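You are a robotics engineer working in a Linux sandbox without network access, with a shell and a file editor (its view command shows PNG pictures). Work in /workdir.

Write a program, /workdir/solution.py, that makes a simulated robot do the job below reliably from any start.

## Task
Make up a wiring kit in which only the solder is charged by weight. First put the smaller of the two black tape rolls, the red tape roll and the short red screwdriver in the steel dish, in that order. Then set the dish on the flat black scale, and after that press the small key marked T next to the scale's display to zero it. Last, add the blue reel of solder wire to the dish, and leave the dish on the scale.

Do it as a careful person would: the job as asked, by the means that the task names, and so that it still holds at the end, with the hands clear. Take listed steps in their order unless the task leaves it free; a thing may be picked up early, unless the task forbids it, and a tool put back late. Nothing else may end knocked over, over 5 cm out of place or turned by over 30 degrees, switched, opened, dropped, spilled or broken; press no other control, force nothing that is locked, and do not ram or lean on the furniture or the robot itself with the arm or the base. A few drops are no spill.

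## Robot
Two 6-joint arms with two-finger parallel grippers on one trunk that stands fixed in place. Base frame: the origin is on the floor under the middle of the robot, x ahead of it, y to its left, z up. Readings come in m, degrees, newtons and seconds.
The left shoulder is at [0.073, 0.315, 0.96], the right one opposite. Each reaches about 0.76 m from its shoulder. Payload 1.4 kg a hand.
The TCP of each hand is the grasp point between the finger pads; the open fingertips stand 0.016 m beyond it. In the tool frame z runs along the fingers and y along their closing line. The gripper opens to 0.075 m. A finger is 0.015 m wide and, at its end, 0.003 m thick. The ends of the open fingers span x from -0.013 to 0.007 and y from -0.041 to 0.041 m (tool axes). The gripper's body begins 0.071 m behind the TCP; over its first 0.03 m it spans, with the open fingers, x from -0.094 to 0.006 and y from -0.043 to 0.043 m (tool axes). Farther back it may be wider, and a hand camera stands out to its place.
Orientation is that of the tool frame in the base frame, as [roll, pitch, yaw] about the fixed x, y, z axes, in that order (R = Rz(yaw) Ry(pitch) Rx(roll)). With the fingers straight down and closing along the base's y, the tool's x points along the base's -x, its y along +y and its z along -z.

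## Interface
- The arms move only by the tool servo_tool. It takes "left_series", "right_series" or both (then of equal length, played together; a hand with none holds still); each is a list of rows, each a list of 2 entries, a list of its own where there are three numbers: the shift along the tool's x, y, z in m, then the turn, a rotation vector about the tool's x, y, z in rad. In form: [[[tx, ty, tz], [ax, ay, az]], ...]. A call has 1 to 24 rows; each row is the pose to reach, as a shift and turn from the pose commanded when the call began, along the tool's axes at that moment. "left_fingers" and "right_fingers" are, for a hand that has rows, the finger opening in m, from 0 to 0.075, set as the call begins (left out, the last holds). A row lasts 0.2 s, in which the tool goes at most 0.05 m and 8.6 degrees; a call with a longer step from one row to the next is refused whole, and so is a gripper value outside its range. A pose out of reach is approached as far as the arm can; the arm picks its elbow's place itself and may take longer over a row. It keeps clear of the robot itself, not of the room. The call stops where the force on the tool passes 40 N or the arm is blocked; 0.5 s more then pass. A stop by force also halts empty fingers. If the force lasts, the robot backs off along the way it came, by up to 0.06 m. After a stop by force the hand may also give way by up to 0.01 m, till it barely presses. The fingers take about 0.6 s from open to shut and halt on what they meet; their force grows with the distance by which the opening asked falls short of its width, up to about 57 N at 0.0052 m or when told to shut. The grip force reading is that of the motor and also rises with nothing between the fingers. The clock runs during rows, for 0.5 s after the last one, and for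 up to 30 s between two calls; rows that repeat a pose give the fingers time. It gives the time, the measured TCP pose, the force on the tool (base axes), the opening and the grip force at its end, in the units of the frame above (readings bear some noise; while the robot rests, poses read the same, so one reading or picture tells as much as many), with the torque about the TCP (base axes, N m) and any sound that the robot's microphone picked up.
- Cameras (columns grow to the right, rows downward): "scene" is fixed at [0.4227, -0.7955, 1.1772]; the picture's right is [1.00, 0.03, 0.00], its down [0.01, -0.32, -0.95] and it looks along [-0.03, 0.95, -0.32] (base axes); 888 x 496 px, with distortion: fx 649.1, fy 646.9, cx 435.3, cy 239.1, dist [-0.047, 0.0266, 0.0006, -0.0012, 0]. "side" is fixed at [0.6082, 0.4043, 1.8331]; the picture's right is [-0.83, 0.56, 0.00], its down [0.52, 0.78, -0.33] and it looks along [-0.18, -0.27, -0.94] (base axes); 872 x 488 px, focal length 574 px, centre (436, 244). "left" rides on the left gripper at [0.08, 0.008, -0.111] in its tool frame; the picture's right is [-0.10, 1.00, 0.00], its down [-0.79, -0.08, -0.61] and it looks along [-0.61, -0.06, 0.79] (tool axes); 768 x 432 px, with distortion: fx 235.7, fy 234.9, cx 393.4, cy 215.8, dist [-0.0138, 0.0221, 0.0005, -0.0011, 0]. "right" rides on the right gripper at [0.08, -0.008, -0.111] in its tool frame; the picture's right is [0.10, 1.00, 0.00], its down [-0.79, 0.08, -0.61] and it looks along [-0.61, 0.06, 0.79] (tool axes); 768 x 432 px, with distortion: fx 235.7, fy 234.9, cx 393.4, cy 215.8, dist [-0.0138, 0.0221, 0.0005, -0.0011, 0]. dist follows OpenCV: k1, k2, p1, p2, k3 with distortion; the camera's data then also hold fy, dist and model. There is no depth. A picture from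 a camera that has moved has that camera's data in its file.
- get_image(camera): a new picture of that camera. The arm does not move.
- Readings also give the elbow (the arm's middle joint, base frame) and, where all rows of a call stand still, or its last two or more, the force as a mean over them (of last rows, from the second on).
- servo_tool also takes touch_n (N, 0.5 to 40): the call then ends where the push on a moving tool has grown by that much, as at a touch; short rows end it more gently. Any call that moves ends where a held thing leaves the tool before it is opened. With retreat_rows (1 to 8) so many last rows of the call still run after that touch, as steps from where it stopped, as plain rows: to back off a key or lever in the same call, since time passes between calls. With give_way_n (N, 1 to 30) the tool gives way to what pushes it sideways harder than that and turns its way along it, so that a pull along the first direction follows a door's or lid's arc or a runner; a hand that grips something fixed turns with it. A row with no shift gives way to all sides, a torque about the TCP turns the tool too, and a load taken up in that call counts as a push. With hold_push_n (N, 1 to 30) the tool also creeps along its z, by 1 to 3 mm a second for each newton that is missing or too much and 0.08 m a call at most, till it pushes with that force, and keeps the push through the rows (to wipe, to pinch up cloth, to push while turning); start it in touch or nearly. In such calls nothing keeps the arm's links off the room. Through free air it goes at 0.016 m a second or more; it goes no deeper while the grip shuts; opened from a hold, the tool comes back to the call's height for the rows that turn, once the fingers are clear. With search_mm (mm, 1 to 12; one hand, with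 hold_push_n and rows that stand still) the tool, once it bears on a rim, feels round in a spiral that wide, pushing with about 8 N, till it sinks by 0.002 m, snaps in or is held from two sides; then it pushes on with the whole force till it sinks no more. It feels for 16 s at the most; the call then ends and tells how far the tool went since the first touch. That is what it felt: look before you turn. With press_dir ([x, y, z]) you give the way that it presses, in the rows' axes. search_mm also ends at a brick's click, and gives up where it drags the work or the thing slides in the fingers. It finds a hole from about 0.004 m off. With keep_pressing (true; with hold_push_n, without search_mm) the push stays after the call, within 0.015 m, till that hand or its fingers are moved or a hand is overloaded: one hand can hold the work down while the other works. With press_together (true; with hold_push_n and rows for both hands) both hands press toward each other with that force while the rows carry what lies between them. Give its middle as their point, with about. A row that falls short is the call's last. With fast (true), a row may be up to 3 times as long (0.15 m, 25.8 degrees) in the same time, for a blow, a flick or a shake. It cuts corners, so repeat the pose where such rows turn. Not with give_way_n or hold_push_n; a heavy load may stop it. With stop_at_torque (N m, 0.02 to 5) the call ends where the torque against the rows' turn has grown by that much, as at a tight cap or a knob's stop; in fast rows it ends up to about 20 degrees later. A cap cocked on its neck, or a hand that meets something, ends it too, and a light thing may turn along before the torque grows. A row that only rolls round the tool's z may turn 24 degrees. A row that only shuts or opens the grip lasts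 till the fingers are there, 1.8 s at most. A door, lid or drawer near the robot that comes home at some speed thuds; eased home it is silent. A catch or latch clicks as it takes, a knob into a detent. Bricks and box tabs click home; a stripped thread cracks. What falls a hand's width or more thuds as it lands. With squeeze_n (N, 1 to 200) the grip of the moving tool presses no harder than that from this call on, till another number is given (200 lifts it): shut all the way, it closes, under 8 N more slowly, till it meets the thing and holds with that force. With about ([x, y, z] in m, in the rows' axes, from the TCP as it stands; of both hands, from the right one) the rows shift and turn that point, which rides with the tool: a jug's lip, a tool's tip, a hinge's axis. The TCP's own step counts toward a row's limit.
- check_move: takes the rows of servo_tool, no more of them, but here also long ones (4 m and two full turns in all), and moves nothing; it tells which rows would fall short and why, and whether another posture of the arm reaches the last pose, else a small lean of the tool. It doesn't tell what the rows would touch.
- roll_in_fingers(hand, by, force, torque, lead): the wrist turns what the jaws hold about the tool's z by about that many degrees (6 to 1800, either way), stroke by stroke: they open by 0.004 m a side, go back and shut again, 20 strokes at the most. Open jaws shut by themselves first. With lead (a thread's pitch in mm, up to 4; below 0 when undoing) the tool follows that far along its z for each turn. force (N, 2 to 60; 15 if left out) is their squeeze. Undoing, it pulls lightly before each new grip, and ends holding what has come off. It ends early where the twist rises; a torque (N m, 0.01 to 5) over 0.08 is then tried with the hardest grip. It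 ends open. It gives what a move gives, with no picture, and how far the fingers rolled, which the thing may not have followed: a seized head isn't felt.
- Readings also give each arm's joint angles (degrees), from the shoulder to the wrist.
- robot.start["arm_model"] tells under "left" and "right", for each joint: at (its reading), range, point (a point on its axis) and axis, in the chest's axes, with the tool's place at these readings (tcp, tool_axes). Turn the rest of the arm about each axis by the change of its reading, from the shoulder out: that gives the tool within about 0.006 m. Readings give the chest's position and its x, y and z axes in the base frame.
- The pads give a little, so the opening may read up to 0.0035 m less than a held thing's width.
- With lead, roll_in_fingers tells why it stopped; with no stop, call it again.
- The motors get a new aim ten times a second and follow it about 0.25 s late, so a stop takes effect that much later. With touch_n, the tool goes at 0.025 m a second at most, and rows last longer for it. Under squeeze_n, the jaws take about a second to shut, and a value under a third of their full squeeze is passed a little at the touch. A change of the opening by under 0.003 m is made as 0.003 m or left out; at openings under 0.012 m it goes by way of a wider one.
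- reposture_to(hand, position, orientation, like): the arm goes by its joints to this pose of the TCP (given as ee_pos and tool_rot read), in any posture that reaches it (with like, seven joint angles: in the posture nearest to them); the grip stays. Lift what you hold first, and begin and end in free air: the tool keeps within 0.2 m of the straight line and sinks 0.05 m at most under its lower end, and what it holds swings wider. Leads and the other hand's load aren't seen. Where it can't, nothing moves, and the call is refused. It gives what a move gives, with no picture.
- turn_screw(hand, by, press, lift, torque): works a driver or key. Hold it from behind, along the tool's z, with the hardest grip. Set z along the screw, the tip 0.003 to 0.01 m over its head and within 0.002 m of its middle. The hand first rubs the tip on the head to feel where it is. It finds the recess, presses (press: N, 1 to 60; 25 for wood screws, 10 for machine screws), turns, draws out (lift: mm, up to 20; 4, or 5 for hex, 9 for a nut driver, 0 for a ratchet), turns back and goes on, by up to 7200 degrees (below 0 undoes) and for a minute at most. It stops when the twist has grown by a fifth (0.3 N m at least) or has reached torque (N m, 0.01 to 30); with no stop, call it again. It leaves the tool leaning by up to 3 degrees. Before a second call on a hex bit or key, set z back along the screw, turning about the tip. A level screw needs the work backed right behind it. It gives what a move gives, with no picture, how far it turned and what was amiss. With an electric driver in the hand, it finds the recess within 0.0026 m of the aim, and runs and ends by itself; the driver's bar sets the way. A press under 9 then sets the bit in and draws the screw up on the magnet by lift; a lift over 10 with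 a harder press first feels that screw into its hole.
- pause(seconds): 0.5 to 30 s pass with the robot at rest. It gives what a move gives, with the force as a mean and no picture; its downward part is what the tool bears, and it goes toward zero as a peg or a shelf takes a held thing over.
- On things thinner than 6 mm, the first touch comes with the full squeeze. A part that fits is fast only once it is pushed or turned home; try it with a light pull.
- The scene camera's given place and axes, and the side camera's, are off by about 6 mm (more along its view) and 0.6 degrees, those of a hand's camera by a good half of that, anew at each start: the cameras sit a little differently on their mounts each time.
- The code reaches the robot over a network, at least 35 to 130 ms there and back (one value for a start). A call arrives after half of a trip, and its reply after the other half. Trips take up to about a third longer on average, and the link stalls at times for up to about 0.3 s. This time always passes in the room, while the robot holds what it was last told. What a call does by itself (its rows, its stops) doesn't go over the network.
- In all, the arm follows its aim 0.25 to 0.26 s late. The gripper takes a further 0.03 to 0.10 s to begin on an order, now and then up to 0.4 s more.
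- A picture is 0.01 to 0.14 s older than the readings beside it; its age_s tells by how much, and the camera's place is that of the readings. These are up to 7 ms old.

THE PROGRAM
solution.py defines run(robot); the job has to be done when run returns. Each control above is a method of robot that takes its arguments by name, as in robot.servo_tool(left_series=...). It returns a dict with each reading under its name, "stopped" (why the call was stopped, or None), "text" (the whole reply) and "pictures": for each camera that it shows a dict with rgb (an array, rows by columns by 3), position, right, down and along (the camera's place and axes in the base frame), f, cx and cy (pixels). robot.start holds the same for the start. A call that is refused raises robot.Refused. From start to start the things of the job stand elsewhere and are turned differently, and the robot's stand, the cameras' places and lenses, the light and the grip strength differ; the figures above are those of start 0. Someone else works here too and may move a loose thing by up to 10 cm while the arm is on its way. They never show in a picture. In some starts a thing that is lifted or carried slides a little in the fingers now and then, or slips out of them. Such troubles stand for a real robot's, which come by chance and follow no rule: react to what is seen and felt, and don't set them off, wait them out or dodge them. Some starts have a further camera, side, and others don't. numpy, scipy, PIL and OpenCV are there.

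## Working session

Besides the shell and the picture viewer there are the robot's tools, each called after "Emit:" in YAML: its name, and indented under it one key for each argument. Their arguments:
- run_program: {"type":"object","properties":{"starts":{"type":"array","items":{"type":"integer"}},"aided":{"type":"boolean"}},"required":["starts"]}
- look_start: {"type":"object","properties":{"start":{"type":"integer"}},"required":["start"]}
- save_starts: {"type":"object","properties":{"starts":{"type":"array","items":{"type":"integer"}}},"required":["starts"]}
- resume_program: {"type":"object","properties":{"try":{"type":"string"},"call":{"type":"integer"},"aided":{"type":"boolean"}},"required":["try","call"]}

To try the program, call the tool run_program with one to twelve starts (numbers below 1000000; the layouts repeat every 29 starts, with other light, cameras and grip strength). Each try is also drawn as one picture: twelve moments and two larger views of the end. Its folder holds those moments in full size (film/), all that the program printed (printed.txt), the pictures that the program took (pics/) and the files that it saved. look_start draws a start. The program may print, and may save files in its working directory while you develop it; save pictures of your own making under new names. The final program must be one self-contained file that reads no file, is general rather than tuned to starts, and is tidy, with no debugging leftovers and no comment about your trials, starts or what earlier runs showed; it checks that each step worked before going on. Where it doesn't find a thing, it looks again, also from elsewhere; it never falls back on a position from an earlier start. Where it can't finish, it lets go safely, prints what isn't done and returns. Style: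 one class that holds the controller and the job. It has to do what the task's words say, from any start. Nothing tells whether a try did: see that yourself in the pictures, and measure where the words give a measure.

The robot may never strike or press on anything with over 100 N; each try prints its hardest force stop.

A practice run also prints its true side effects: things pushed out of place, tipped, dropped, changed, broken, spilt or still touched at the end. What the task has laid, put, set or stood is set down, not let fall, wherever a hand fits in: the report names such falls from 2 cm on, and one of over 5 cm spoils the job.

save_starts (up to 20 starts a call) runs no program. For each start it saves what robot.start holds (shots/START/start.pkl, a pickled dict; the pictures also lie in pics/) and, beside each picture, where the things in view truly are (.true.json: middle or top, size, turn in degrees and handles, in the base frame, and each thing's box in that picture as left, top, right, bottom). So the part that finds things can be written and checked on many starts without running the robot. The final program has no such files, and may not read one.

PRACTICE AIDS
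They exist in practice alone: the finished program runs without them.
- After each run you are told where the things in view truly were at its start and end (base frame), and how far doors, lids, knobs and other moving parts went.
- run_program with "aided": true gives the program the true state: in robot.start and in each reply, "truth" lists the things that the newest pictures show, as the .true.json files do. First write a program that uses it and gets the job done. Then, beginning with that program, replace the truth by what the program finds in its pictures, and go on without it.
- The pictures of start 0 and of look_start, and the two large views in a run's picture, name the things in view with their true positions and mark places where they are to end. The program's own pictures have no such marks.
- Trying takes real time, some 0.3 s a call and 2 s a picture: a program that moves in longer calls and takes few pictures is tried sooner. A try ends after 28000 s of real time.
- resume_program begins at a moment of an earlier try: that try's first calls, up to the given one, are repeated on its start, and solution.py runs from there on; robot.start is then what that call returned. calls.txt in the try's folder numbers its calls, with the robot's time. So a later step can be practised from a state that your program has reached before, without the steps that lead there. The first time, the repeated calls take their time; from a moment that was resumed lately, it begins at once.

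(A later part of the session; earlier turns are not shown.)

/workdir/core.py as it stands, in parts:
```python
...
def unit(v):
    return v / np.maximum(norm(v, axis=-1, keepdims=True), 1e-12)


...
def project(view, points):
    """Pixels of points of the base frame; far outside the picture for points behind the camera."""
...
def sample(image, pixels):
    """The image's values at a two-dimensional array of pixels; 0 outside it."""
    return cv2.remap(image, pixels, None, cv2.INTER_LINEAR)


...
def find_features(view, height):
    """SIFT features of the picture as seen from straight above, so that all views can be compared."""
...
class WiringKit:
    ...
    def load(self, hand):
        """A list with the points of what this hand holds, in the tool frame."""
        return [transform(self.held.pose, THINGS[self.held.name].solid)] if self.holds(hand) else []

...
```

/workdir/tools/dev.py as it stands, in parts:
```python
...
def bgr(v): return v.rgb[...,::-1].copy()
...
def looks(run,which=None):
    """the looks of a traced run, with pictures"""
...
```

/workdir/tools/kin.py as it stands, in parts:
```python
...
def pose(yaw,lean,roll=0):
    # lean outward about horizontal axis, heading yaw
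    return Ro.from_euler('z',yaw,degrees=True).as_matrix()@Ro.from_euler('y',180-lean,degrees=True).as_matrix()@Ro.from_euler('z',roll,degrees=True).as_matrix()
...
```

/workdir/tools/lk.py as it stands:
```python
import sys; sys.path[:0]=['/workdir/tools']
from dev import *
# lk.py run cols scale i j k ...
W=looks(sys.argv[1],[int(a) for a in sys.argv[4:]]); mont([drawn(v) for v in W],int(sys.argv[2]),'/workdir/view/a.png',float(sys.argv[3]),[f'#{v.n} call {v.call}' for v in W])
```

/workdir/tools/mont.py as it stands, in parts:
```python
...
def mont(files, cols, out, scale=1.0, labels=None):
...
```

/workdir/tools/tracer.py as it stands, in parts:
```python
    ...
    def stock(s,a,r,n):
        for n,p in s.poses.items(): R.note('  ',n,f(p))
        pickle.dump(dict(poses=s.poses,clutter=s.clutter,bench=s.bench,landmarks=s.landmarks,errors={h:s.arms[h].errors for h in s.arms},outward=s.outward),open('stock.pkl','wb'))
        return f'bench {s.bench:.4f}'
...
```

```bash
cd /workdir; grep -v "settle\|fingers" runs/031_start129/log.txt | awk '/move_dish/{f=1} f' | head -60 | sed 's/ \+/ /g' | cut -c1-190
```

```text
[149 524s] >move_dish 
[149 524s] >pick dish 
[149 524s] >approach dish 
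[149 524s] plan_pinch -> left (0.3542,0.2759,0.7930 h-91 lean28 tilt-17) 0.0300 
[151 537s] travel left (0.3386,0.2761,0.8380 h-91 lean28 tilt-17) -> n=2 off=[1. 1.9 1.7]
[153 539s] look left -> #12 q3=145 res=[-0.9 -0.7 -0.4 -0. 0.1 -0.1]
[153 539s] refine dish [0.4219,0.2724,0.8017 y0 t1,-2] 0.61 shift [-0.1 1.2 0. ]
[153 539s] confirm dish -> True 
[157 543s] lower left (0.3542,0.2767,0.7930 h-91 lean28 tilt-17) 0.0200 -> 0.0012 
[163 568s] >approach scale 
[163 568s] plan_release <(6, 36, 4, 4)> scale -> left (0.3817,-0.2063,0.8098 h-90 lean30 tilt-17) 0.0143 
[166 599s] travel left (0.3817,-0.2063,0.8548 h-90 lean30 tilt-17) -> n=3 off=[-2.7 2.6 4.4]
[168 603s] look left -> #13 q3=56 res=[-0. -0. -0. 0. 0. -0.]
[168 603s] refine ? [0.4934,-0.3082,0.7760 y24 t0,0] 0.23 shift [-1.4 2. 0. ]
[168 603s] confirm scale -> False 
[168 603s] >find left scale
[169 609s] travel left (0.4348,-0.1702,0.8977 h-85 lean30 tilt-17) -> n=1 off=[-3. -1.8 -8.2]
[170 611s] look left -> #14 q3=47 res=[-4.2 1. -1.4 0.1 0.2 -0.2]
[170 611s] search scale [0.4006,-0.2817,0.8087 y112 t0,0] 0.36 views 1
[171 621s] travel left (0.3548,-0.1702,0.8977 h-55 lean30 tilt-17) -> n=1 off=[ 0.3 0.7 -2.8]
[172 622s] look left -> #15 q3=50 res=[-2.6 0.8 -2.6 0.1 0.3 -0. ]
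[172 622s] search scale [0.3677,-0.2860,0.8087 y-16 t0,0] 0.40 views 2
[174 643s] travel left (0.3948,-0.1702,0.9377 h-115 lean29 tilt-16) -> n=2 off=[-2.2 -0.9 5. ]
[175 645s] look left -> #16 q3=46 res=[-1.5 1.8 -0.8 0.2 0.1 -0.1]
[175 646s] search scale [0.3006,-0.1672,0.8087 y51 t0,0] 0.41 views 3
[177 667s] travel left (0.3548,-0.1702,0.8977 h-55 lean30 tilt-16) -> n=2 off=[ 0.7 -1.1 6.6]
[178 668s] look left -> #17 q3=49 res=[-2.5 0.4 -2.4 0.1 0.3 -0.1]
[178 670s] search scale [0.4747,-0.0725,0.8087 y-151 t0,0] 0.58 views 4
[178 670s] find left scale -> <4> [0.4747,-0.0725,0.8087 y-151 t0,0]
[178 670s] plan_release <(6, 36, 4, 4)> scale -> left (0.4516,-0.1486,0.8424 h-90 lean30 tilt-17) 0.0143 
[179 684s] travel left (0.4516,-0.1486,0.8874 h-90 lean30 tilt-17) -> n=1 off=[-0.5 -2. 6.7]
[184 694s] look left -> #18 q3=54 res=[-3.8 1.6 -1.2 0.1 0.2 -0.2]
[184 694s] refine ? [0.4724,-0.0715,0.8087 y-151 t0,0] 0.14 shift [-2.3 1.1 0. ]
[184 694s] confirm scale -> False 
[184 694s] >find left scale
[185 702s] travel left (0.4947,-0.0525,0.9377 h-102 lean30 tilt-17) -> n=1 off=[ 1.5 -2.5 -7.6]
[186 703s] look left -> #19 q3=59 res=[-2.4 0.8 -1.9 0.2 0.2 -0.2]
[186 703s] search scale [0.3460,-0.1581,0.8087 y180 t0,0] 0.45 views 1
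[188 722s] travel left (0.4947,-0.0125,0.9377 h-42 lean30 tilt-17) -> n=2 off=[ 0.5 -0.1 7.3]
[189 723s] look left -> #20 q3=60 res=[-1.5 -0.7 -1.2 0.1 0.2 -0.2]
[189 724s] search scale [0.3293,-0.0158,0.7757 y31 t0,0] 0.41 views 2
[191 744s] travel left (0.3747,0.0275,0.8977 h18 lean31 tilt-17) -> n=2 off=[-2.5 1.2 4.2]
[192 745s] look left -> #21 q3=67 res=[-1.4 -3.6 -0.4 -0.2 0. -0.2]
[192 746s] search scale [0.4862,-0.2831,0.7917 y23 t0,0] 0.50 views 3
[193 761s] travel left (0.4547,-0.0125,0.9377 h-12 lean30 tilt-16) -> n=1 off=[1.3 0.1 4.6]
[194 763s] look left -> #22 q3=48 res=[-2.9 -3.1 -0.8 -0.1 0.2 -0.2]
[194 764s] search scale [0.4950,-0.3103,0.7757 y26 t0,0] 0.56 views 4
[194 764s] find left scale -> <4> [0.4950,-0.3103,0.7757 y26 t0,0]
[194 764s] plan_release <(6, 36, 4, 4)> scale -> left (0.3786,-0.2080,0.8094 h-90 lean30 tilt-17) 0.0143 
[196 787s] travel left (0.3786,-0.2080,0.8544 h-90 lean30 tilt-17) -> n=2 off=[1. 1.1 6.5]
[198 791s] look left -> #23 q3=57 res=[-0. 0. -0. 0. 0. -0.]
[198 791s] refine ? [0.4941,-0.3066,0.7757 y26 t0,0] 0.26 shift [-0.9 3.8 0. ]
[198 791s] confirm scale -> False 
[198 791s] >find left scale
[199 797s] travel left (0.4350,-0.1703,0.8977 h-85 lean30 tilt-17) -> n=1 off=[-0.8 -2.5 3.3]
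[200 798s] look left -> #24 q3=46 res=[-3.5 1.1 -1.1 0.1 0.2 -0.1]
[200 799s] search scale [0.4020,-0.2859,0.8087 y114 t0,0] 0.36 views 1
[201 808s] travel left (0.3550,-0.1703,0.8977 h-55 lean30 tilt-17) -> n=1 off=[ 0.4 -0.6 -1.3]
[202 809s] look left -> #25 q3=51 res=[-2.8 0.4 -2.5 0.1 0.3 -0.1]
[202 810s] search scale [0.3664,-0.2867,0.8087 y-15 t0,0] 0.40 views 2
```

```bash
cd /workdir; python3 tools/lk.py 031_start129 2 0.85 13 14 15 16 21 22
```

```text
(no output)
```

View /workdir/view/a.png

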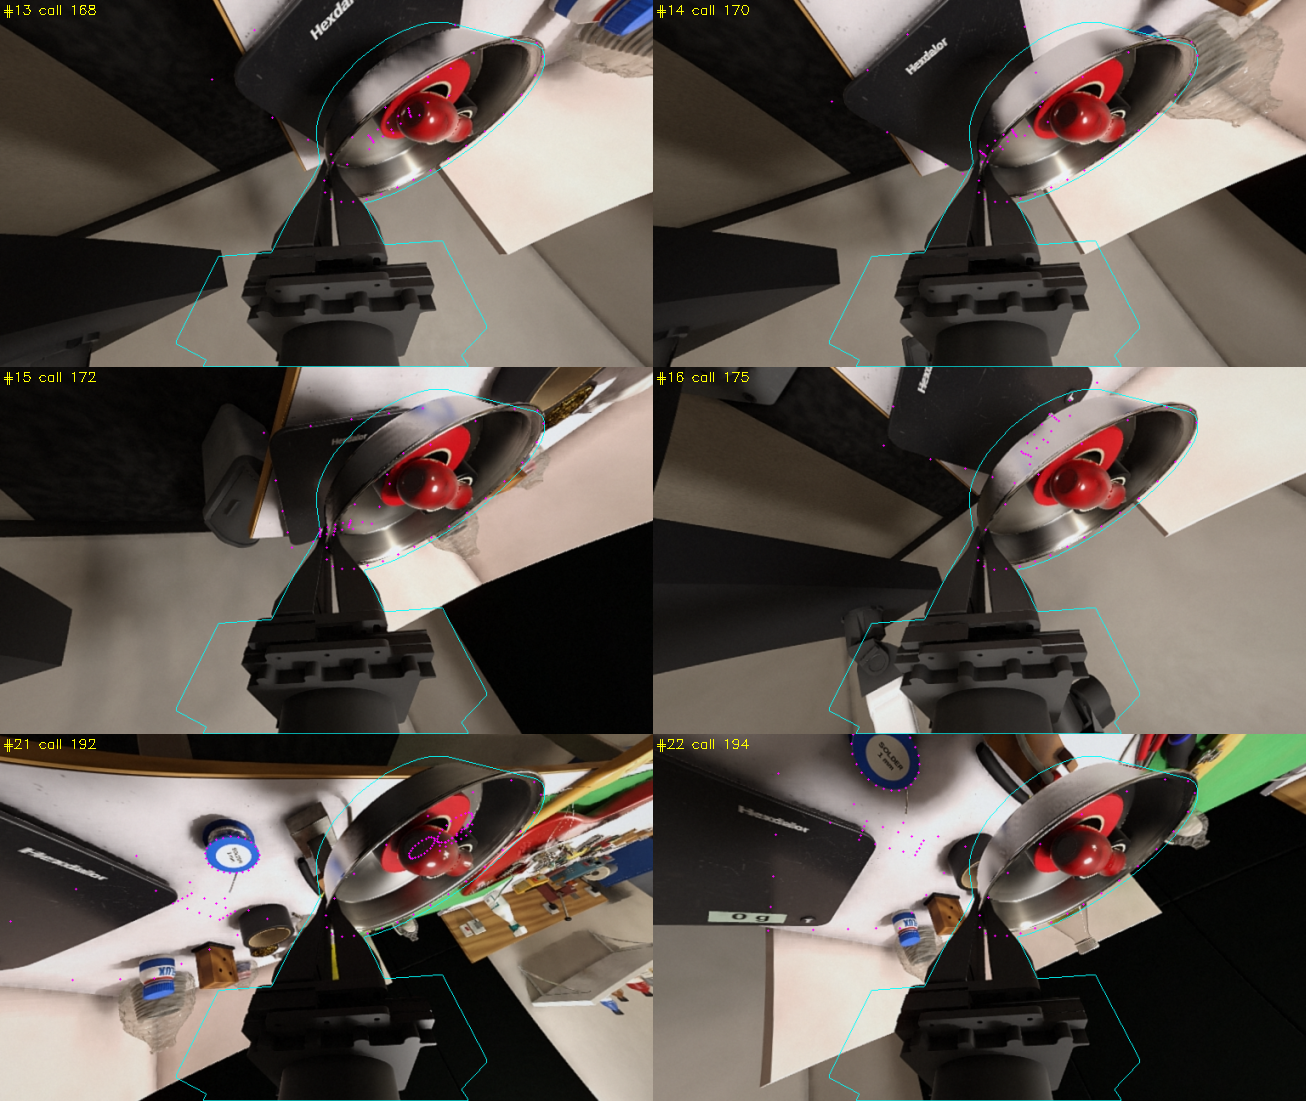

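```bash
cd /workdir; grep -h "refine ? " runs/0[2-3]*/log.txt | awk '{print $(NF-4), $0}' | grep -o "\] 0\.[0-9]* shift" | awk '{print $2}' | sort -n | tr '\n' ' '; echo; for r in runs/02[2-9]* runs/031*; do [ -f $r/log.txt ] && awk -v r=$r '/refine \? /{s=$0} /confirm scale -> False/{print r, s}' $r/log.txt | head -2 | cut -c1-150; done; echo; echo 108; grep -v "settle\|fingers\|travel" runs/031_start108/log.txt | grep -n "RAISED\|PRINT\|>put_in\|>move\|>zero" | cut -c1-150
```

```text
0.13 0.14 0.16 0.22 0.23 0.23 0.25 0.25 0.26 0.26 0.27 0.28 0.28 0.28 0.28 0.28 0.29 0.29 0.30 0.30 0.31 0.31 0.31 0.32 0.32 0.33 0.33 0.33 0.35 0.37 0.38 0.39 0.39 0.39 0.40 0.40 0.40 0.40 0.41 0.41 0.41 0.42 0.42 0.42 0.42 0.43 0.44 0.44 0.45 0.45 0.45 0.46 0.46 0.47 0.47 0.47 0.48 0.48 0.48 0.48 0.49 0.50 0.50 0.51 0.51 0.52 0.52 0.52 0.53 0.53 0.53 0.54 0.55 0.55 0.55 0.56 0.56 0.56 0.56 0.58 0.58 0.58 0.58 0.59 0.60 0.60 0.60 0.61 0.61 0.61 0.61 0.63 0.63 0.63 0.64 0.66 0.71 0.71 0.71 0.73 0.74 0.76 0.77 0.78 0.79 0.80 0.81 0.81 0.81 0.81 0.84 0.85 

108
16:[45 212s] >put_in_dish black tape
40:[80 333s] >put_in_dish red tape
66:[124 442s] >put_in_dish screwdriver
94:[158 528s] >move_dish 
112:[177 605s]     find RAISED the dish is not to be seen
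113:[177 605s]    approach RAISED the dish is not to be seen
114:[177 605s]   pick RAISED the dish is not to be seen
115:[177 605s]  move_dish RAISED the dish is not to be seen
116:[177 605s] PRINT Mishap: the dish is not to be seen
119:[226 722s] >move_dish 
137:[244 800s]     find RAISED the dish is not to be seen
138:[244 800s]    approach RAISED the dish is not to be seen
139:[244 800s]   pick RAISED the dish is not to be seen
140:[244 800s]  move_dish RAISED the dish is not to be seen
141:[244 800s] PRINT Mishap: the dish is not to be seen
144:[292 936s] >move_dish 
162:[310 1035s]     find RAISED the dish is not to be seen
163:[310 1035s]    approach RAISED the dish is not to be seen
164:[310 1035s]   pick RAISED the dish is not to be seen
165:[310 1035s]  move_dish RAISED the dish is not to be seen
166:[310 1035s] PRINT Mishap: the dish is not to be seen
169:[358 1182s] >move_dish 
189:[390 1294s]   approach RAISED stopped in row 5 (right hand): the held thing left the tool; the commanded pose is now the measured one
190:[390 1294s]  move_dish RAISED stopped in row 5 (right hand): the held thing left the tool; the commanded pose is now the measured one
191:[390 1294s] PRINT Mishap: stopped in row 5 (right hand): the held thing left the tool; the commanded pose is now the measured one
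206:[396 1324s] >move_dish 
254:[456 1664s] >zero_scale 
276:[476 1737s] >put_in_dish reel
306:[511 1845s] PRINT The wiring kit is made up.
```

```bash
cd /workdir; grep -v "settle\|fingers\|travel" runs/031_start108/log.txt | awk '/>put_in_dish screwdriver/{f=1} f' | sed 's/^\[\([0-9]*\) [0-9]*s\]/\1/; s/ \+/ /g; s/0\.\([0-9]\{3\}\)[0-9]/.\1/g' | cut -c1-130 | head -120
```

```text
124 >put_in_dish screwdriver
124 >pick screwdriver 
124 >approach screwdriver 
124 plan_grasp screwdriver -> left (.698,.233,.774 h3 lean42 tilt4) .047 
128 look left -> #8 q3=46 res=[-1.3 1.3 -0.8 0. 0.1 0.1]
128 refine screwdriver [.700,.233,.766 y8 t0,0] 0.41 shift [-1.9 0.5 0. ]
128 confirm screwdriver -> True 
136 lower left (.697,.233,.774 h3 lean42 tilt4) .020 -> .005 
142 >approach dish 
142 plan_release <(6, 4, 4)> -> left (.428,.306,.807 h-53 lean42 tilt4) .036 
145 look left -> #9 q3=117 res=[-0.7 -0.4 -1.5 0. 0.1 -0. ]
145 refine dish [.426,.268,.798 y0 t0,-2] 0.54 shift [0.6 0.2 0. ]
145 confirm dish -> True 
145 >set_down left (.428,.306,.807 h-53 lean42 tilt4) .036 .024
150 lower left (.428,.306,.805 h-53 lean42 tilt4) .012 -> .002 
154 >inspect_dish left
154 >find left dish
156 look left -> #10 q3=78 res=[-0.2 -0.2 -0.4 -0.1 0. 0.1]
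156 search dish [.426,.267,.798 y0 t0,0] 0.78 views 1
158 look left -> #11 q3=95 res=[-1.2 -1.3 -0.5 -0.1 0. -0.1]
158 search dish [.426,.268,.798 y0 t0,0] 0.83 views 2
158 find left dish -> <2> [.426,.268,.798 y0 t0,-2]
158 refine black tape [.461,.253,.788 y-120 t-0,0] 0.73 shift [ 0.4 -0.1 0. ]
158 search black tape [.462,.253,.788 y0 t0,0] 0.74 views 2
158 refine ? [.431,.298,.787 y-10 t-0,0] 0.51 shift [ 0.5 -0.3 0. ]
158 search ? [.431,.298,.787 y0 t0,0] 0.50 views 2
158 refine screwdriver [.428,.303,.802 y-57 t-0,0] 0.56 shift [ 0. -1.4 0. ]
158 search screwdriver [.430,.303,.799 y-59 t0,0] 0.56 views 2
158 >move_dish 
158 >pick dish 
158 >approach dish 
158 plan_pinch -> right (.404,.204,.786 h-15 lean29 tilt-19) .030 
164 look right -> #12 q3=60 res=[-0. -0. -0. 0. 0. -0.]
164 refine dish [.429,.262,.798 y0 t0,-2] 0.47 shift [ 3.2 -5.7 0. ]
164 confirm dish -> False 
164 >find right dish
166 look right -> #13 q3=48 res=[-1.2 0.9 -1.5 0.1 0.2 0. ]
166 search dish [.426,.262,.798 y0 t0,0] 0.57 views 1
169 look right -> #14 q3=52 res=[ 0.9 -0.9 -1. -0.1 -0. -0.1]
169 search dish [.426,.262,.798 y0 t0,0] 0.55 views 2
172 look right -> #15 q3=52 res=[ 0. 0. -0. 0. 0. 0.]
172 search dish [.426,.261,.798 y0 t0,0] 0.55 views 3
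175 look right -> #16 q3=58 res=[0. 0. 0. 0. 0. 0.]
175 search dish [.427,.261,.798 y0 t0,0] 0.56 views 4
177 look right -> #17 q3=43 res=[ 0. -0. -0. -0. -0. 0.]
177 search dish [.426,.263,.798 y0 t0,0] 0.56 views 5
177 find RAISED the dish is not to be seen
177 approach RAISED the dish is not to be seen
177 pick RAISED the dish is not to be seen
177 move_dish RAISED the dish is not to be seen
177 PRINT Mishap: the dish is not to be seen
177 >recover 
226 search dish [.425,.267,.795 y0 t0,0] 0.69 views 19
226 >move_dish 
226 >pick dish 
226 >approach dish 
226 plan_pinch -> right (.404,.203,.785 h-15 lean30 tilt-17) .030 
231 look right -> #18 q3=56 res=[0. 0. 0. 0. 0. 0.]
231 refine dish [.431,.269,.795 y0 t0,0] 0.43 shift [5.5 1.5 0. ]
231 confirm dish -> False 
231 >find right dish
233 look right -> #19 q3=49 res=[-0.8 0.9 -1.6 0.2 0.2 0. ]
233 search dish [.426,.268,.795 y0 t0,0] 0.55 views 1
236 look right -> #20 q3=49 res=[ 0.3 -0.4 -0.5 -0.1 0. -0. ]
236 search dish [.519,.173,.811 y0 t0,0] 0.56 views 2
239 look right -> #21 q3=49 res=[ 0. 0. -0. 0. 0. 0.]
239 search dish [.426,.268,.795 y0 t0,0] 0.54 views 3
242 look right -> #22 q3=56 res=[ 0. -0. 0. 0. -0. -0.]
242 search dish [.426,.268,.795 y0 t0,0] 0.54 views 4
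244 look right -> #23 q3=82 res=[-1.7 0.9 -0.4 0. 0.1 0.2]
244 search dish [.426,.268,.795 y0 t0,0] 0.53 views 5
244 find RAISED the dish is not to be seen
244 approach RAISED the dish is not to be seen
244 pick RAISED the dish is not to be seen
244 move_dish RAISED the dish is not to be seen
244 PRINT Mishap: the dish is not to be seen
244 >recover 
292 search dish [.426,.268,.795 y0 t0,0] 0.69 views 19
292 >move_dish 
292 >pick dish 
292 >approach dish 
292 plan_pinch -> right (.404,.203,.785 h-15 lean30 tilt-17) .030 
297 look right -> #24 q3=56 res=[-0. -0. -0. 0. 0. -0.]
297 refine dish [.426,.268,.795 y0 t0,0] 0.44 shift [ 0.7 -0.1 0. ]
297 confirm dish -> False 
297 >find right dish
299 look right -> #25 q3=48 res=[-2.6 2.8 -2.3 0.2 0.2 0.2]
299 search dish [.426,.265,.795 y0 t0,0] 0.56 views 1
302 look right -> #26 q3=50 res=[-1.1 0.3 -0.1 0. 0.1 0.1]
302 search dish [.525,.172,.811 y0 t0,0] 0.53 views 2
305 look right -> #27 q3=50 res=[-0. 0. -0. 0. 0. 0.]
305 search dish [.518,.173,.811 y0 t0,0] 0.54 views 3
308 look right -> #28 q3=57 res=[ 0.1 0. 0. 0. -0. -0. ]
308 search dish [.424,.265,.795 y0 t0,0] 0.52 views 4
310 look right -> #29 q3=82 res=[-1.6 0.7 -0.2 0. 0.1 0.1]
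310 search dish [.525,.172,.811 y0 t0,0] 0.51 views 5
310 find RAISED the dish is not to be seen
310 approach RAISED the dish is not to be seen
310 pick RAISED the dish is not to be seen
310 move_dish RAISED the dish is not to be seen
310 PRINT Mishap: the dish is not to be seen
310 >recover 
358 search dish [.426,.267,.795 y0 t0,0] 0.70 views 19
358 >move_dish 
358 >pick dish 
358 >approach dish 
358 plan_pinch -> right (.404,.203,.785 h-15 lean30 tilt-17) .030 
363 look right -> #30 q3=56 res=[ 0. 0. -0. 0. 0. 0.]
363 refine dish [.427,.271,.795 y0 t0,0] 0.44 shift [1. 4.3 0. ]
363 confirm dish -> False 
363 >find right dish
365 look right -> #31 q3=46 res=[-1.7 1. -2.5 0.2 0.3 0. ]
365 search dish [.426,.264,.795 y0 t0,0] 0.54 views 1
367 look right -> #32 q3=64 res=[-2. 3.6 -1.8 0.1 0. -0. ]
367 search dish [.426,.264,.795 y0 t0,0] 0.57 views 2
367 find right dish -> <2> [.426,.264,.795 y0 t0,0]
367 plan_pinch -> right (.404,.200,.785 h-15 lean30 tilt-17) .030 
371 look right -> #33 q3=58 res=[0. 0. 0. 0. 0. 0.]
371 refine dish [.428,.261,.795 y0 t0,0] 0.46 shift [ 2.6 -3.2 0. ]
371 confirm dish -> True 
```

```bash
cd /workdir; python3 tools/lk.py 031_start108 2 0.85 12 13 14 15 16 17; grep -v "settle\|fingers\|travel" runs/031_start108/log.txt | sed 's/^\[\([0-9]*\) [0-9]*s\]/\1/; s/ \+/ /g; s/0\.\([0-9]\{3\}\)[0-9]/.\1/g' | awk '$1>=371' | cut -c1-130 | head -90
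```

```text
371 look right -> #33 q3=58 res=[0. 0. 0. 0. 0. 0.]
371 refine dish [.428,.261,.795 y0 t0,0] 0.46 shift [ 2.6 -3.2 0. ]
371 confirm dish -> True 
382 lower right (.406,.198,.785 h-15 lean30 tilt-17) .020 -> .000 
388 >approach scale 
388 plan_release <(6, 36, 4, 4)> scale -> right (.449,-.305,.802 h-25 lean30 tilt-18) .014 
390 approach RAISED stopped in row 5 (right hand): the held thing left the tool; the commanded pose is now the measured one
390 move_dish RAISED stopped in row 5 (right hand): the held thing left the tool; the commanded pose is now the measured one
390 PRINT Mishap: stopped in row 5 (right hand): the held thing left the tool; the commanded pose is now the measured one
390 >recover 
391 >inspect_dish right
391 >find right dish
393 look right -> #34 q3=56 res=[-1.5 2.5 -2.8 0.3 0.3 0.2]
393 search dish [.418,.237,.795 y0 t0,0] 0.67 views 1
396 look right -> #35 q3=51 res=[-1.4 -0.1 -0.6 -0.1 0.1 0.1]
396 search dish [.413,.233,.795 y0 t0,0] 0.58 views 2
396 find right dish -> <2> [.413,.233,.795 y0 t0,0]
396 refine black tape [.441,.212,.788 y-120 t-0,0] 0.75 shift [-8. -7.1 0. ]
396 search black tape [.441,.212,.786 y0 t0,0] 0.70 views 2
396 refine ? [.413,.259,.787 y-10 t-0,0] 0.63 shift [-5.6 -4.2 0. ]
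396 search ? [.415,.261,.783 y0 t0,0] 0.58 views 2
396 refine screwdriver [.417,.274,.802 y-62 t-0,0] 0.42 shift [1. 5.3 0. ]
396 search screwdriver [.380,.220,.795 y-40 t0,0] 0.70 views 2
396 >move_dish 
396 >pick dish 
396 >approach dish 
396 plan_pinch -> right (.376,.177,.785 h-30 lean30 tilt-17) .030 
402 look right -> #36 q3=64 res=[0. 0. 0. 0. 0. 0.]
402 refine dish [.419,.231,.795 y0 t0,0] 0.49 shift [ 6. -2.4 0. ]
402 confirm dish -> False 
402 >find right dish
404 look right -> #37 q3=65 res=[-0.8 1.3 -2.3 0.2 0.2 0. ]
404 search dish [.421,.235,.795 y0 t0,0] 0.64 views 1
408 look right -> #38 q3=51 res=[0. 0. 0. 0. 0. 0.]
408 search dish [.421,.234,.795 y0 t0,0] 0.60 views 2
408 find right dish -> <2> [.421,.234,.795 y0 t0,0]
408 plan_pinch -> right (.383,.177,.785 h-30 lean30 tilt-17) .030 
415 look right -> #39 q3=61 res=[ 0. 0. -0. 0. 0. 0.]
415 refine dish [.420,.231,.795 y0 t0,0] 0.52 shift [-1. -2.7 0. ]
415 confirm dish -> True 
422 lower right (.383,.175,.785 h-30 lean30 tilt-17) .020 -> .001 
428 >approach scale 
428 plan_release <(6, 36, 4, 4)> scale -> right (.444,-.315,.802 h-30 lean30 tilt-17) .017 
433 look right -> #40 q3=127 res=[-0.1 -0.6 -0. -0. 0. -0. ]
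433 refine ? [.584,-.231,.767 y100 t0,0] 0.30 shift [-5.2 -3.1 0. ]
433 confirm scale -> False 
433 >find right scale
436 look right -> #41 q3=68 res=[ 1.3 -2.2 -3.3 -0.2 0.1 -0.2]
436 search scale [.589,-.228,.767 y99 t0,0] 0.84 views 1
439 look right -> #42 q3=72 res=[-1.4 -0.4 -1.8 -0. 0.2 -0.1]
439 search scale [.589,-.228,.767 y99 t0,0] 0.86 views 2
439 find right scale -> <2> [.589,-.228,.767 y99 t0,0]
439 plan_release <(6, 36, 4, 4)> scale -> right (.452,-.308,.802 h-20 lean30 tilt-17) .016 
441 look right -> #43 q3=124 res=[-0.7 3.3 -0.2 0.1 0. 0.1]
441 refine ? [.585,-.228,.767 y99 t0,0] 0.31 shift [-4.8 -0.3 0. ]
441 confirm scale -> False 
441 >set_down right (.452,-.308,.802 h-20 lean30 tilt-17) .030 .050
447 lower right (.452,-.308,.800 h-20 lean30 tilt-17) .020 -> .005 
451 >inspect_dish right
451 >find right dish
454 look right -> #44 q3=71 res=[ 0.2 -0.5 -0.9 -0.1 0.1 -0.1]
454 search dish [.485,-.247,.810 y0 t0,0] 0.70 views 1
456 look right -> #45 q3=95 res=[ 0.5 2.2 0.9 0.1 -0.1 0.2]
456 search dish [.486,-.247,.810 y0 t0,0] 0.67 views 2
456 find right dish -> <2> [.486,-.247,.810 y10 t0,0]
456 refine black tape [.515,-.267,.803 y-110 t0,0] 0.59 shift [-0.8 -3.4 0. ]
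456 search black tape [.517,-.266,.801 y0 t0,0] 0.57 views 2
456 refine ? [.479,-.224,.802 y-0 t0,0] 0.44 shift [-1.3 -2.6 0. ]
456 search ? [.480,-.223,.798 y0 t0,0] 0.44 views 2
456 refine screwdriver [.454,-.259,.809 y-36 t0,0] 0.59 shift [-0.7 6.8 0. ]
456 search screwdriver [.456,-.254,.795 y-37 t0,0] 0.60 views 2
456 >zero_scale 
456 >approach scale 
456 plan_press -> right (.578,-.174,.786 h120 lean0 tilt8) 0 
460 look right -> #46 q3=58 res=[ 1. 1.5 0.8 0.1 -0.1 -0. ]
460 refine scale [.588,-.230,.767 y99 t0,0] 0.88 shift [-0.9 -2.1 0. ]
460 confirm scale -> True 
467 lower right (.577,-.175,.790 h120 lean0 tilt8) .020 -> .001 
472 look right -> #47 q3=60 res=[ 0.2 2.8 -0. 0.2 -0. 0.1]
472 refine scale [.589,-.228,.767 y99 t0,0] 0.81 shift [0.3 1.8 0. ]
472 >inspect_dish right
472 >find right dish
474 look right -> #48 q3=97 res=[ 1.6 2.5 0.2 0.1 -0.2 0. ]
474 search dish [.485,-.249,.810 y0 t0,0] 0.74 views 1
476 look right -> #49 q3=122 res=[ 1.1 -1. -0. -0. -0. -0.2]
476 search dish [.484,-.250,.810 y0 t0,0] 0.72 views 2
476 find right dish -> <2> [.484,-.250,.810 y10 t0,0]
476 refine black tape [.512,-.270,.803 y-110 t0,0] 0.58 shift [-1.7 -1.4 0. ]
476 search black tape [.514,-.268,.801 y0 t0,0] 0.66 views 2
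476 refine ? [.478,-.225,.802 y-0 t0,0] 0.35 shift [0.4 1.3 0. ]
```

View /workdir/view/a.png

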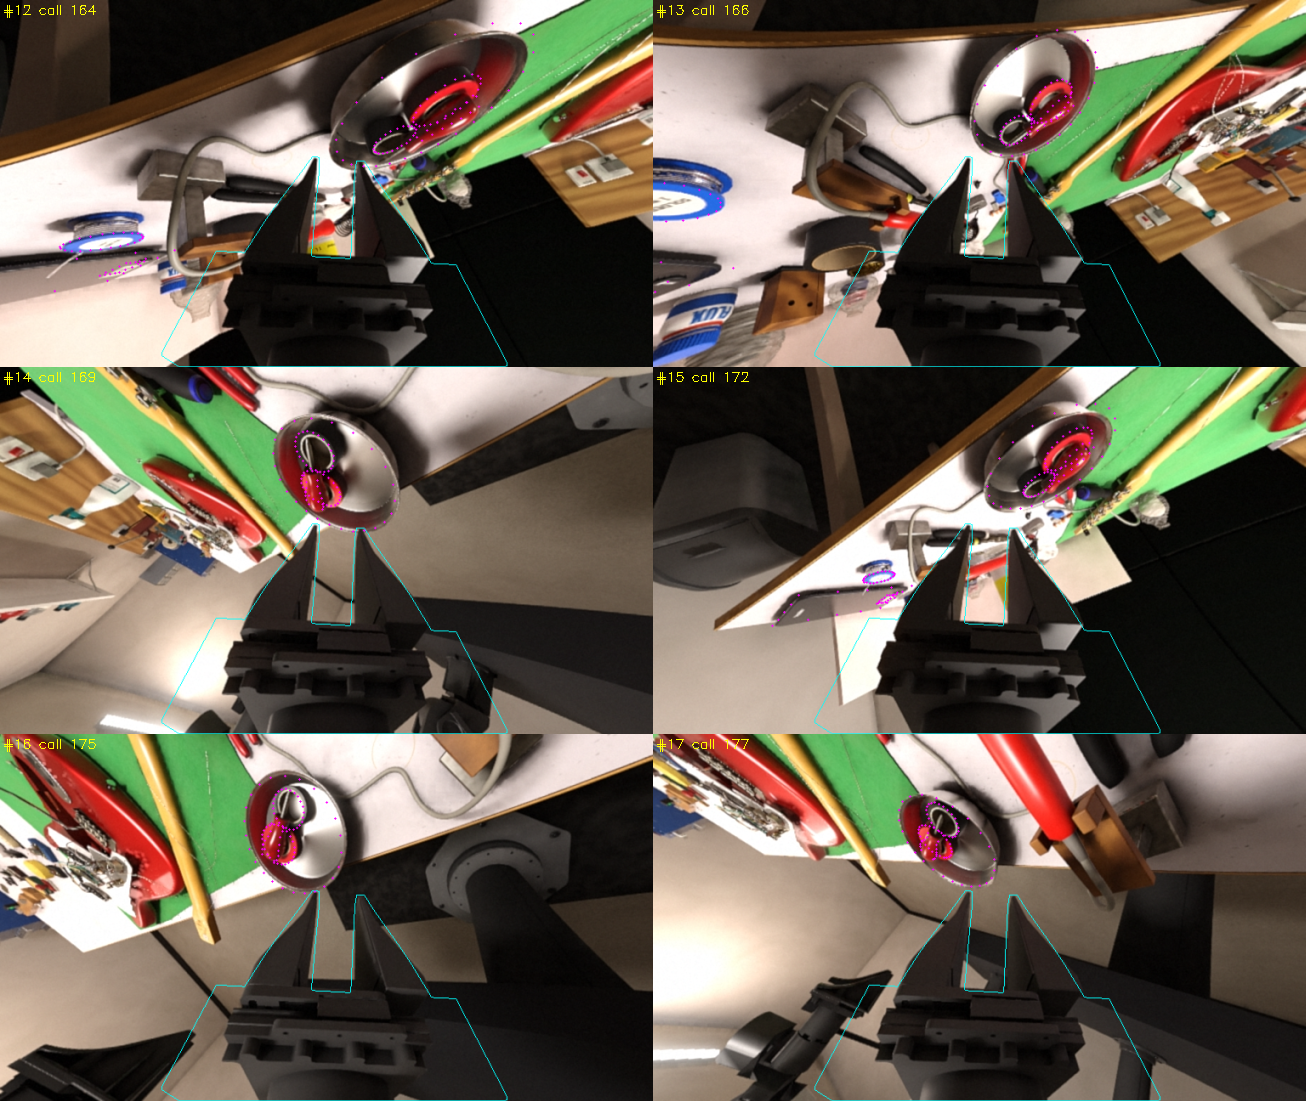

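```bash
cd /workdir; sed -n 1,200p tools/dev.py; for r in runs/029* runs/031* runs/026*; do echo $r $(grep -c " look " $r/log.txt) $(grep " look " $r/log.txt | grep -c 'res=\[[- ]*0\. [- ]*0\. [- ]*0\. [- ]*0\. [- ]*0\. [- ]*0\. *\]'); done
```

```text
import sys, time, pickle, glob, os; sys.path[:0]=['/workdir','/workdir/tools']
import core; from core import *
from hook import *; from mont import mont
np.set_printoptions(linewidth=200,suppress=True,precision=1)
def surveyed(run):
    R=Replay(run); k=WiringKit(R); V=[]
    while len(V)<19:
        n,kw,r=R.L[R.i+1]
        if n=='get_image': V.append(k.picture(kw['camera']))
        else: k.reply=getattr(R,n)()
    for h,a in k.arms.items(): a.tips=find_fingertips([v for v in V if v.hand==h])
    return R,k,V
class Dry:
    """kinematic stand-in: checks row limits and reach"""
    class Refused(Exception): pass
    def __init__(s,start):
        s.start=start; s.r=dict(start); s.k=WiringKit(s); s.cmd={h:s.k.reading(h) for h in HANDS}; s.path=[]
    def servo_tool(s,**k):
        s.r=dict(s.r,stopped=None,text='')
        for h in HANDS:
            if h+'_series' not in k: continue
            rows=np.array(k[h+'_series']); assert 1<=len(rows)<=24
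            P=s.cmd[h]@make_pose(Rotation.from_rotvec(rows[:,1]).as_matrix(),rows[:,0]); A=np.concatenate([[s.cmd[h]],P]); d=difference(A[1:],A[:-1])
            assert norm(d[:,:3],axis=1).max()<0.05 and np.degrees(norm(d[:,3:],axis=1).max())<8.6,(norm(d[:,:3],axis=1).max(),np.degrees(norm(d[:,3:],axis=1).max()))
            q,m=inverse(s.k.arms[h],P)
            if m.min()<0: print('OUT OF REACH',h,m.min(),P[m.argmin(),:3,3])
            s.cmd[h]=P[-1]; s.path+=[(h,p) for p in P]
            s.r[h+'_ee_pos']=P[-1,:3,3]; s.r[h+'_tool_rot']=Rotation.from_matrix(P[-1,:3,:3]).as_euler('xyz',degrees=True); s.r[h+'_joint angles']=np.insert(np.degrees(q[-1]),2,0)
        return s.r
def calibrated(run,fresh=False):
    f=run+'/cal.pkl'; R,k,V=surveyed(run)
    if os.path.exists(f) and not fresh:
        poses,errs,k.landmarks=pickle.load(open(f,'rb'))
        for h in errs: k.arms[h].errors=errs[h]
        k.bench=np.percentile(k.landmarks.points[:,2],10)
        for v,p in zip(V,poses): v.pose=p; v.clear=clear_part(v,nudged(v.mount,errs[v.hand][12:]),gripper_parts(OPEN))
    else:
        k.calibrate(V); pickle.dump(([v.pose for v in V],{h:a.errors for h,a in k.arms.items()},k.landmarks),open(f,'wb'))
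    return R,k,V
def later(R,k):
    """remaining looks of a run"""
    out=[]
    while R.i<R.stop:
        n,kw,r=R.L[R.i+1]
        if n=='get_image':
            v=k.look(kw['camera']); v.call=R.i; v.truth=dict(R.truth); out.append(v)
        else: k.reply=getattr(R,n)()
    return out
def bgr(v): return v.rgb[...,::-1].copy()
def up(im): return np.ascontiguousarray(np.swapaxes(im,0,1)[::-1,::-1])
TN={'black tape':'black tape','red tape':'red tape','screwdriver':'short screwdriver','reel':'solder reel','dish':'steel parts dish','scale':'kitchen scale'}
def trueplace(name,tr):
    t=tr[TN[name]]; c=np.array(t['centre']); y=t.get('yaw',0)
    if name=='scale': return np.r_[c+[0,0,0.009]-0.0857*direction(y+90.),y]
    if name=='screwdriver': return np.r_[c-0.028*direction(y+107.)+[0,0,0.0035],y+107]
    if name=='reel': return np.r_[c+[0,0,0.005]-0.0045*direction(float(y)),0]
    return np.r_[c+[0,0,t['size'][2]/2],0]

def pl(pose): return np.r_[pose[:3,3],bearing(pose[:3,0])]
def perr(pose,tp):
    e=(pl(pose)-tp)*[1e3,1e3,1e3,1]; e[3]=wrapped(e[3]); return e
def looks(run,which=None):
    """the looks of a traced run, with pictures"""
    run=run if '/' in run else '/workdir/runs/'+run
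    Ls=pickle.load(open(run+'/looks.pkl','rb')); F=sorted([f for f in glob.glob(run+'/pics/*.png') if not os.path.basename(f).startswith('000')],key=lambda f:int(os.path.basename(f).split('_')[0]))
    off=len(F)-Ls[-1]['index']; out=[]
    for i in (range(len(Ls)) if which is None else which):
        v=Record(**Ls[i]); v.rgb=cv2.imread(F[v.index-1])[...,::-1].copy(); v.n=i
        v.clear=clear_part(v,nudged(v.mount,v.errors[12:]),gripper_parts(v.gap)+v.load); add_channels(v,v.bench); out.append(v)
    return out
def drawn(v,mask=True,things=True):
    im=bgr(v)
    if mask: cv2.drawContours(im,cv2.findContours(np.uint8(v.clear<0.5),cv2.RETR_LIST,cv2.CHAIN_APPROX_NONE)[0],-1,(255,255,0),1)
    for n,p in (v.poses.items() if things else []):
        if v.held and v.held.name==n: p=v.tool@v.held.pose
        th=THINGS[n]; pts={'scale':np.r_[box_edge(.03,.012,0,0),[KEY],SCALE_MIDDLE+box_edge(*SCALE_HALF,0,0)],'screwdriver':np.r_[handle_side(1,0),handle_side(-1,0)]}.get(n,ring(th.radius,24))
        for q in project(v,transform(p,pts)): cv2.circle(im,np.int32(q.round()),1,(255,0,255),-1)
    return im
def joint_log(run,hand):
    """call, rows, commanded joints (per row), read joints"""
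    L=pickle.load(open(f'/workdir/runs/{run}/log.pkl','rb')); k=WiringKit(Record(start=L[0][2])); arm=k.arms[hand]; cmd=arm.command; out=[]
    for i,(n,kw,r) in enumerate(L):
        if n not in('servo_tool','pause'): continue
        k.reply=r
        if n=='pause': P=cmd[None]
        elif hand+'_series' not in kw: continue
        else:
            rows=np.array(kw[hand+'_series']); P=cmd@make_pose(Rotation.from_rotvec(rows[:,1]).as_matrix(),rows[:,0])
        rd=k.reading(hand); cmd=rd if r['stopped'] or 'out of reach' in r['text'] else P[-1]
        q=np.degrees(inverse(arm,np.r_[P,[rd]])[0]); out.append(Record(call=i,c=q[:-1],q=q[-1],raw=np.degrees(k.angles(hand)),t=r['time_s'],reading=rd,command=cmd,reply=r))
    return out,arm
runs/029_start93 24 1
runs/029_start94 27 4
runs/029_start95 27 1
runs/029_start96 31 4
runs/029_start97 27 2
runs/029_start98 24 2
runs/031_start100 62 7
runs/031_start106 41 4
runs/031_start107 24 0
runs/031_start108 54 14
runs/031_start129 120 25
runs/026_start104 37 4
runs/026_start75 22 3
runs/026_start88 25 3
runs/026_start89 22 1
runs/026_start91 25 1
runs/026_start92 25 1
```

```bash
cd /workdir; cat > tools/marks.py <<'EOF'
import sys; sys.path[:0]=['/workdir/tools']
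from dev import *
run=sys.argv[1]; S=pickle.load(open(f'/workdir/runs/{run}/stock.pkl','rb')); M=S['landmarks']
print(len(M.points),'sightings',len(np.unique(M.points,axis=0)),'landmarks')
ims=[]
W=looks(run,[int(a) for a in sys.argv[2:]])
for v in W:
    F=find_features(v,v.bench); tw=unit(M.points-v.pose[:3,3])@v.pose[:3,:3]
    near=F.rays@tw.T>np.cos(0.06); sim=(F.looks@M.looks.T)*near
    b=sim.max(1); ang=np.degrees(np.arccos((F.rays*tw[sim.argmax(1)]).sum(1)))
    inview=sample(v.clear,project(v,np.unique(M.points,axis=0)[None]))>0
    print(v.n,'features',len(F.rays),'marks in view',inview.sum(),*[f'>{t}: {(b>t).sum()} ({((b>t)&(ang<1)).sum()})' for t in (.8,.85,.9)])
    im=bgr(v)
    for q in project(v,np.unique(M.points,axis=0)): cv2.circle(im,np.int32(q.round()),1,(255,0,255),-1)
    for q in project(v,F.places): cv2.circle(im,np.int32(q.round()),1,(0,255,255),-1)
    ims.append(im)
mont(ims,2,'/workdir/view/a.png',0.85,[str(v.n) for v in W])
EOF
python3 tools/marks.py 031_start108 12 13 14 15 16 17
```

```text
1147 sightings 313 landmarks
12 features 450 marks in view 199 >0.8: 9 (1) >0.85: 3 (0) >0.9: 1 (0)
13 features 905 marks in view 194 >0.8: 88 (37) >0.85: 31 (20) >0.9: 14 (11)
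14 features 451 marks in view 28 >0.8: 16 (4) >0.85: 5 (2) >0.9: 2 (2)
15 features 460 marks in view 241 >0.8: 19 (1) >0.85: 4 (0) >0.9: 1 (0)
16 features 635 marks in view 16 >0.8: 9 (2) >0.85: 5 (1) >0.9: 0 (0)
17 features 367 marks in view 28 >0.8: 6 (0) >0.85: 2 (0) >0.9: 1 (0)
```

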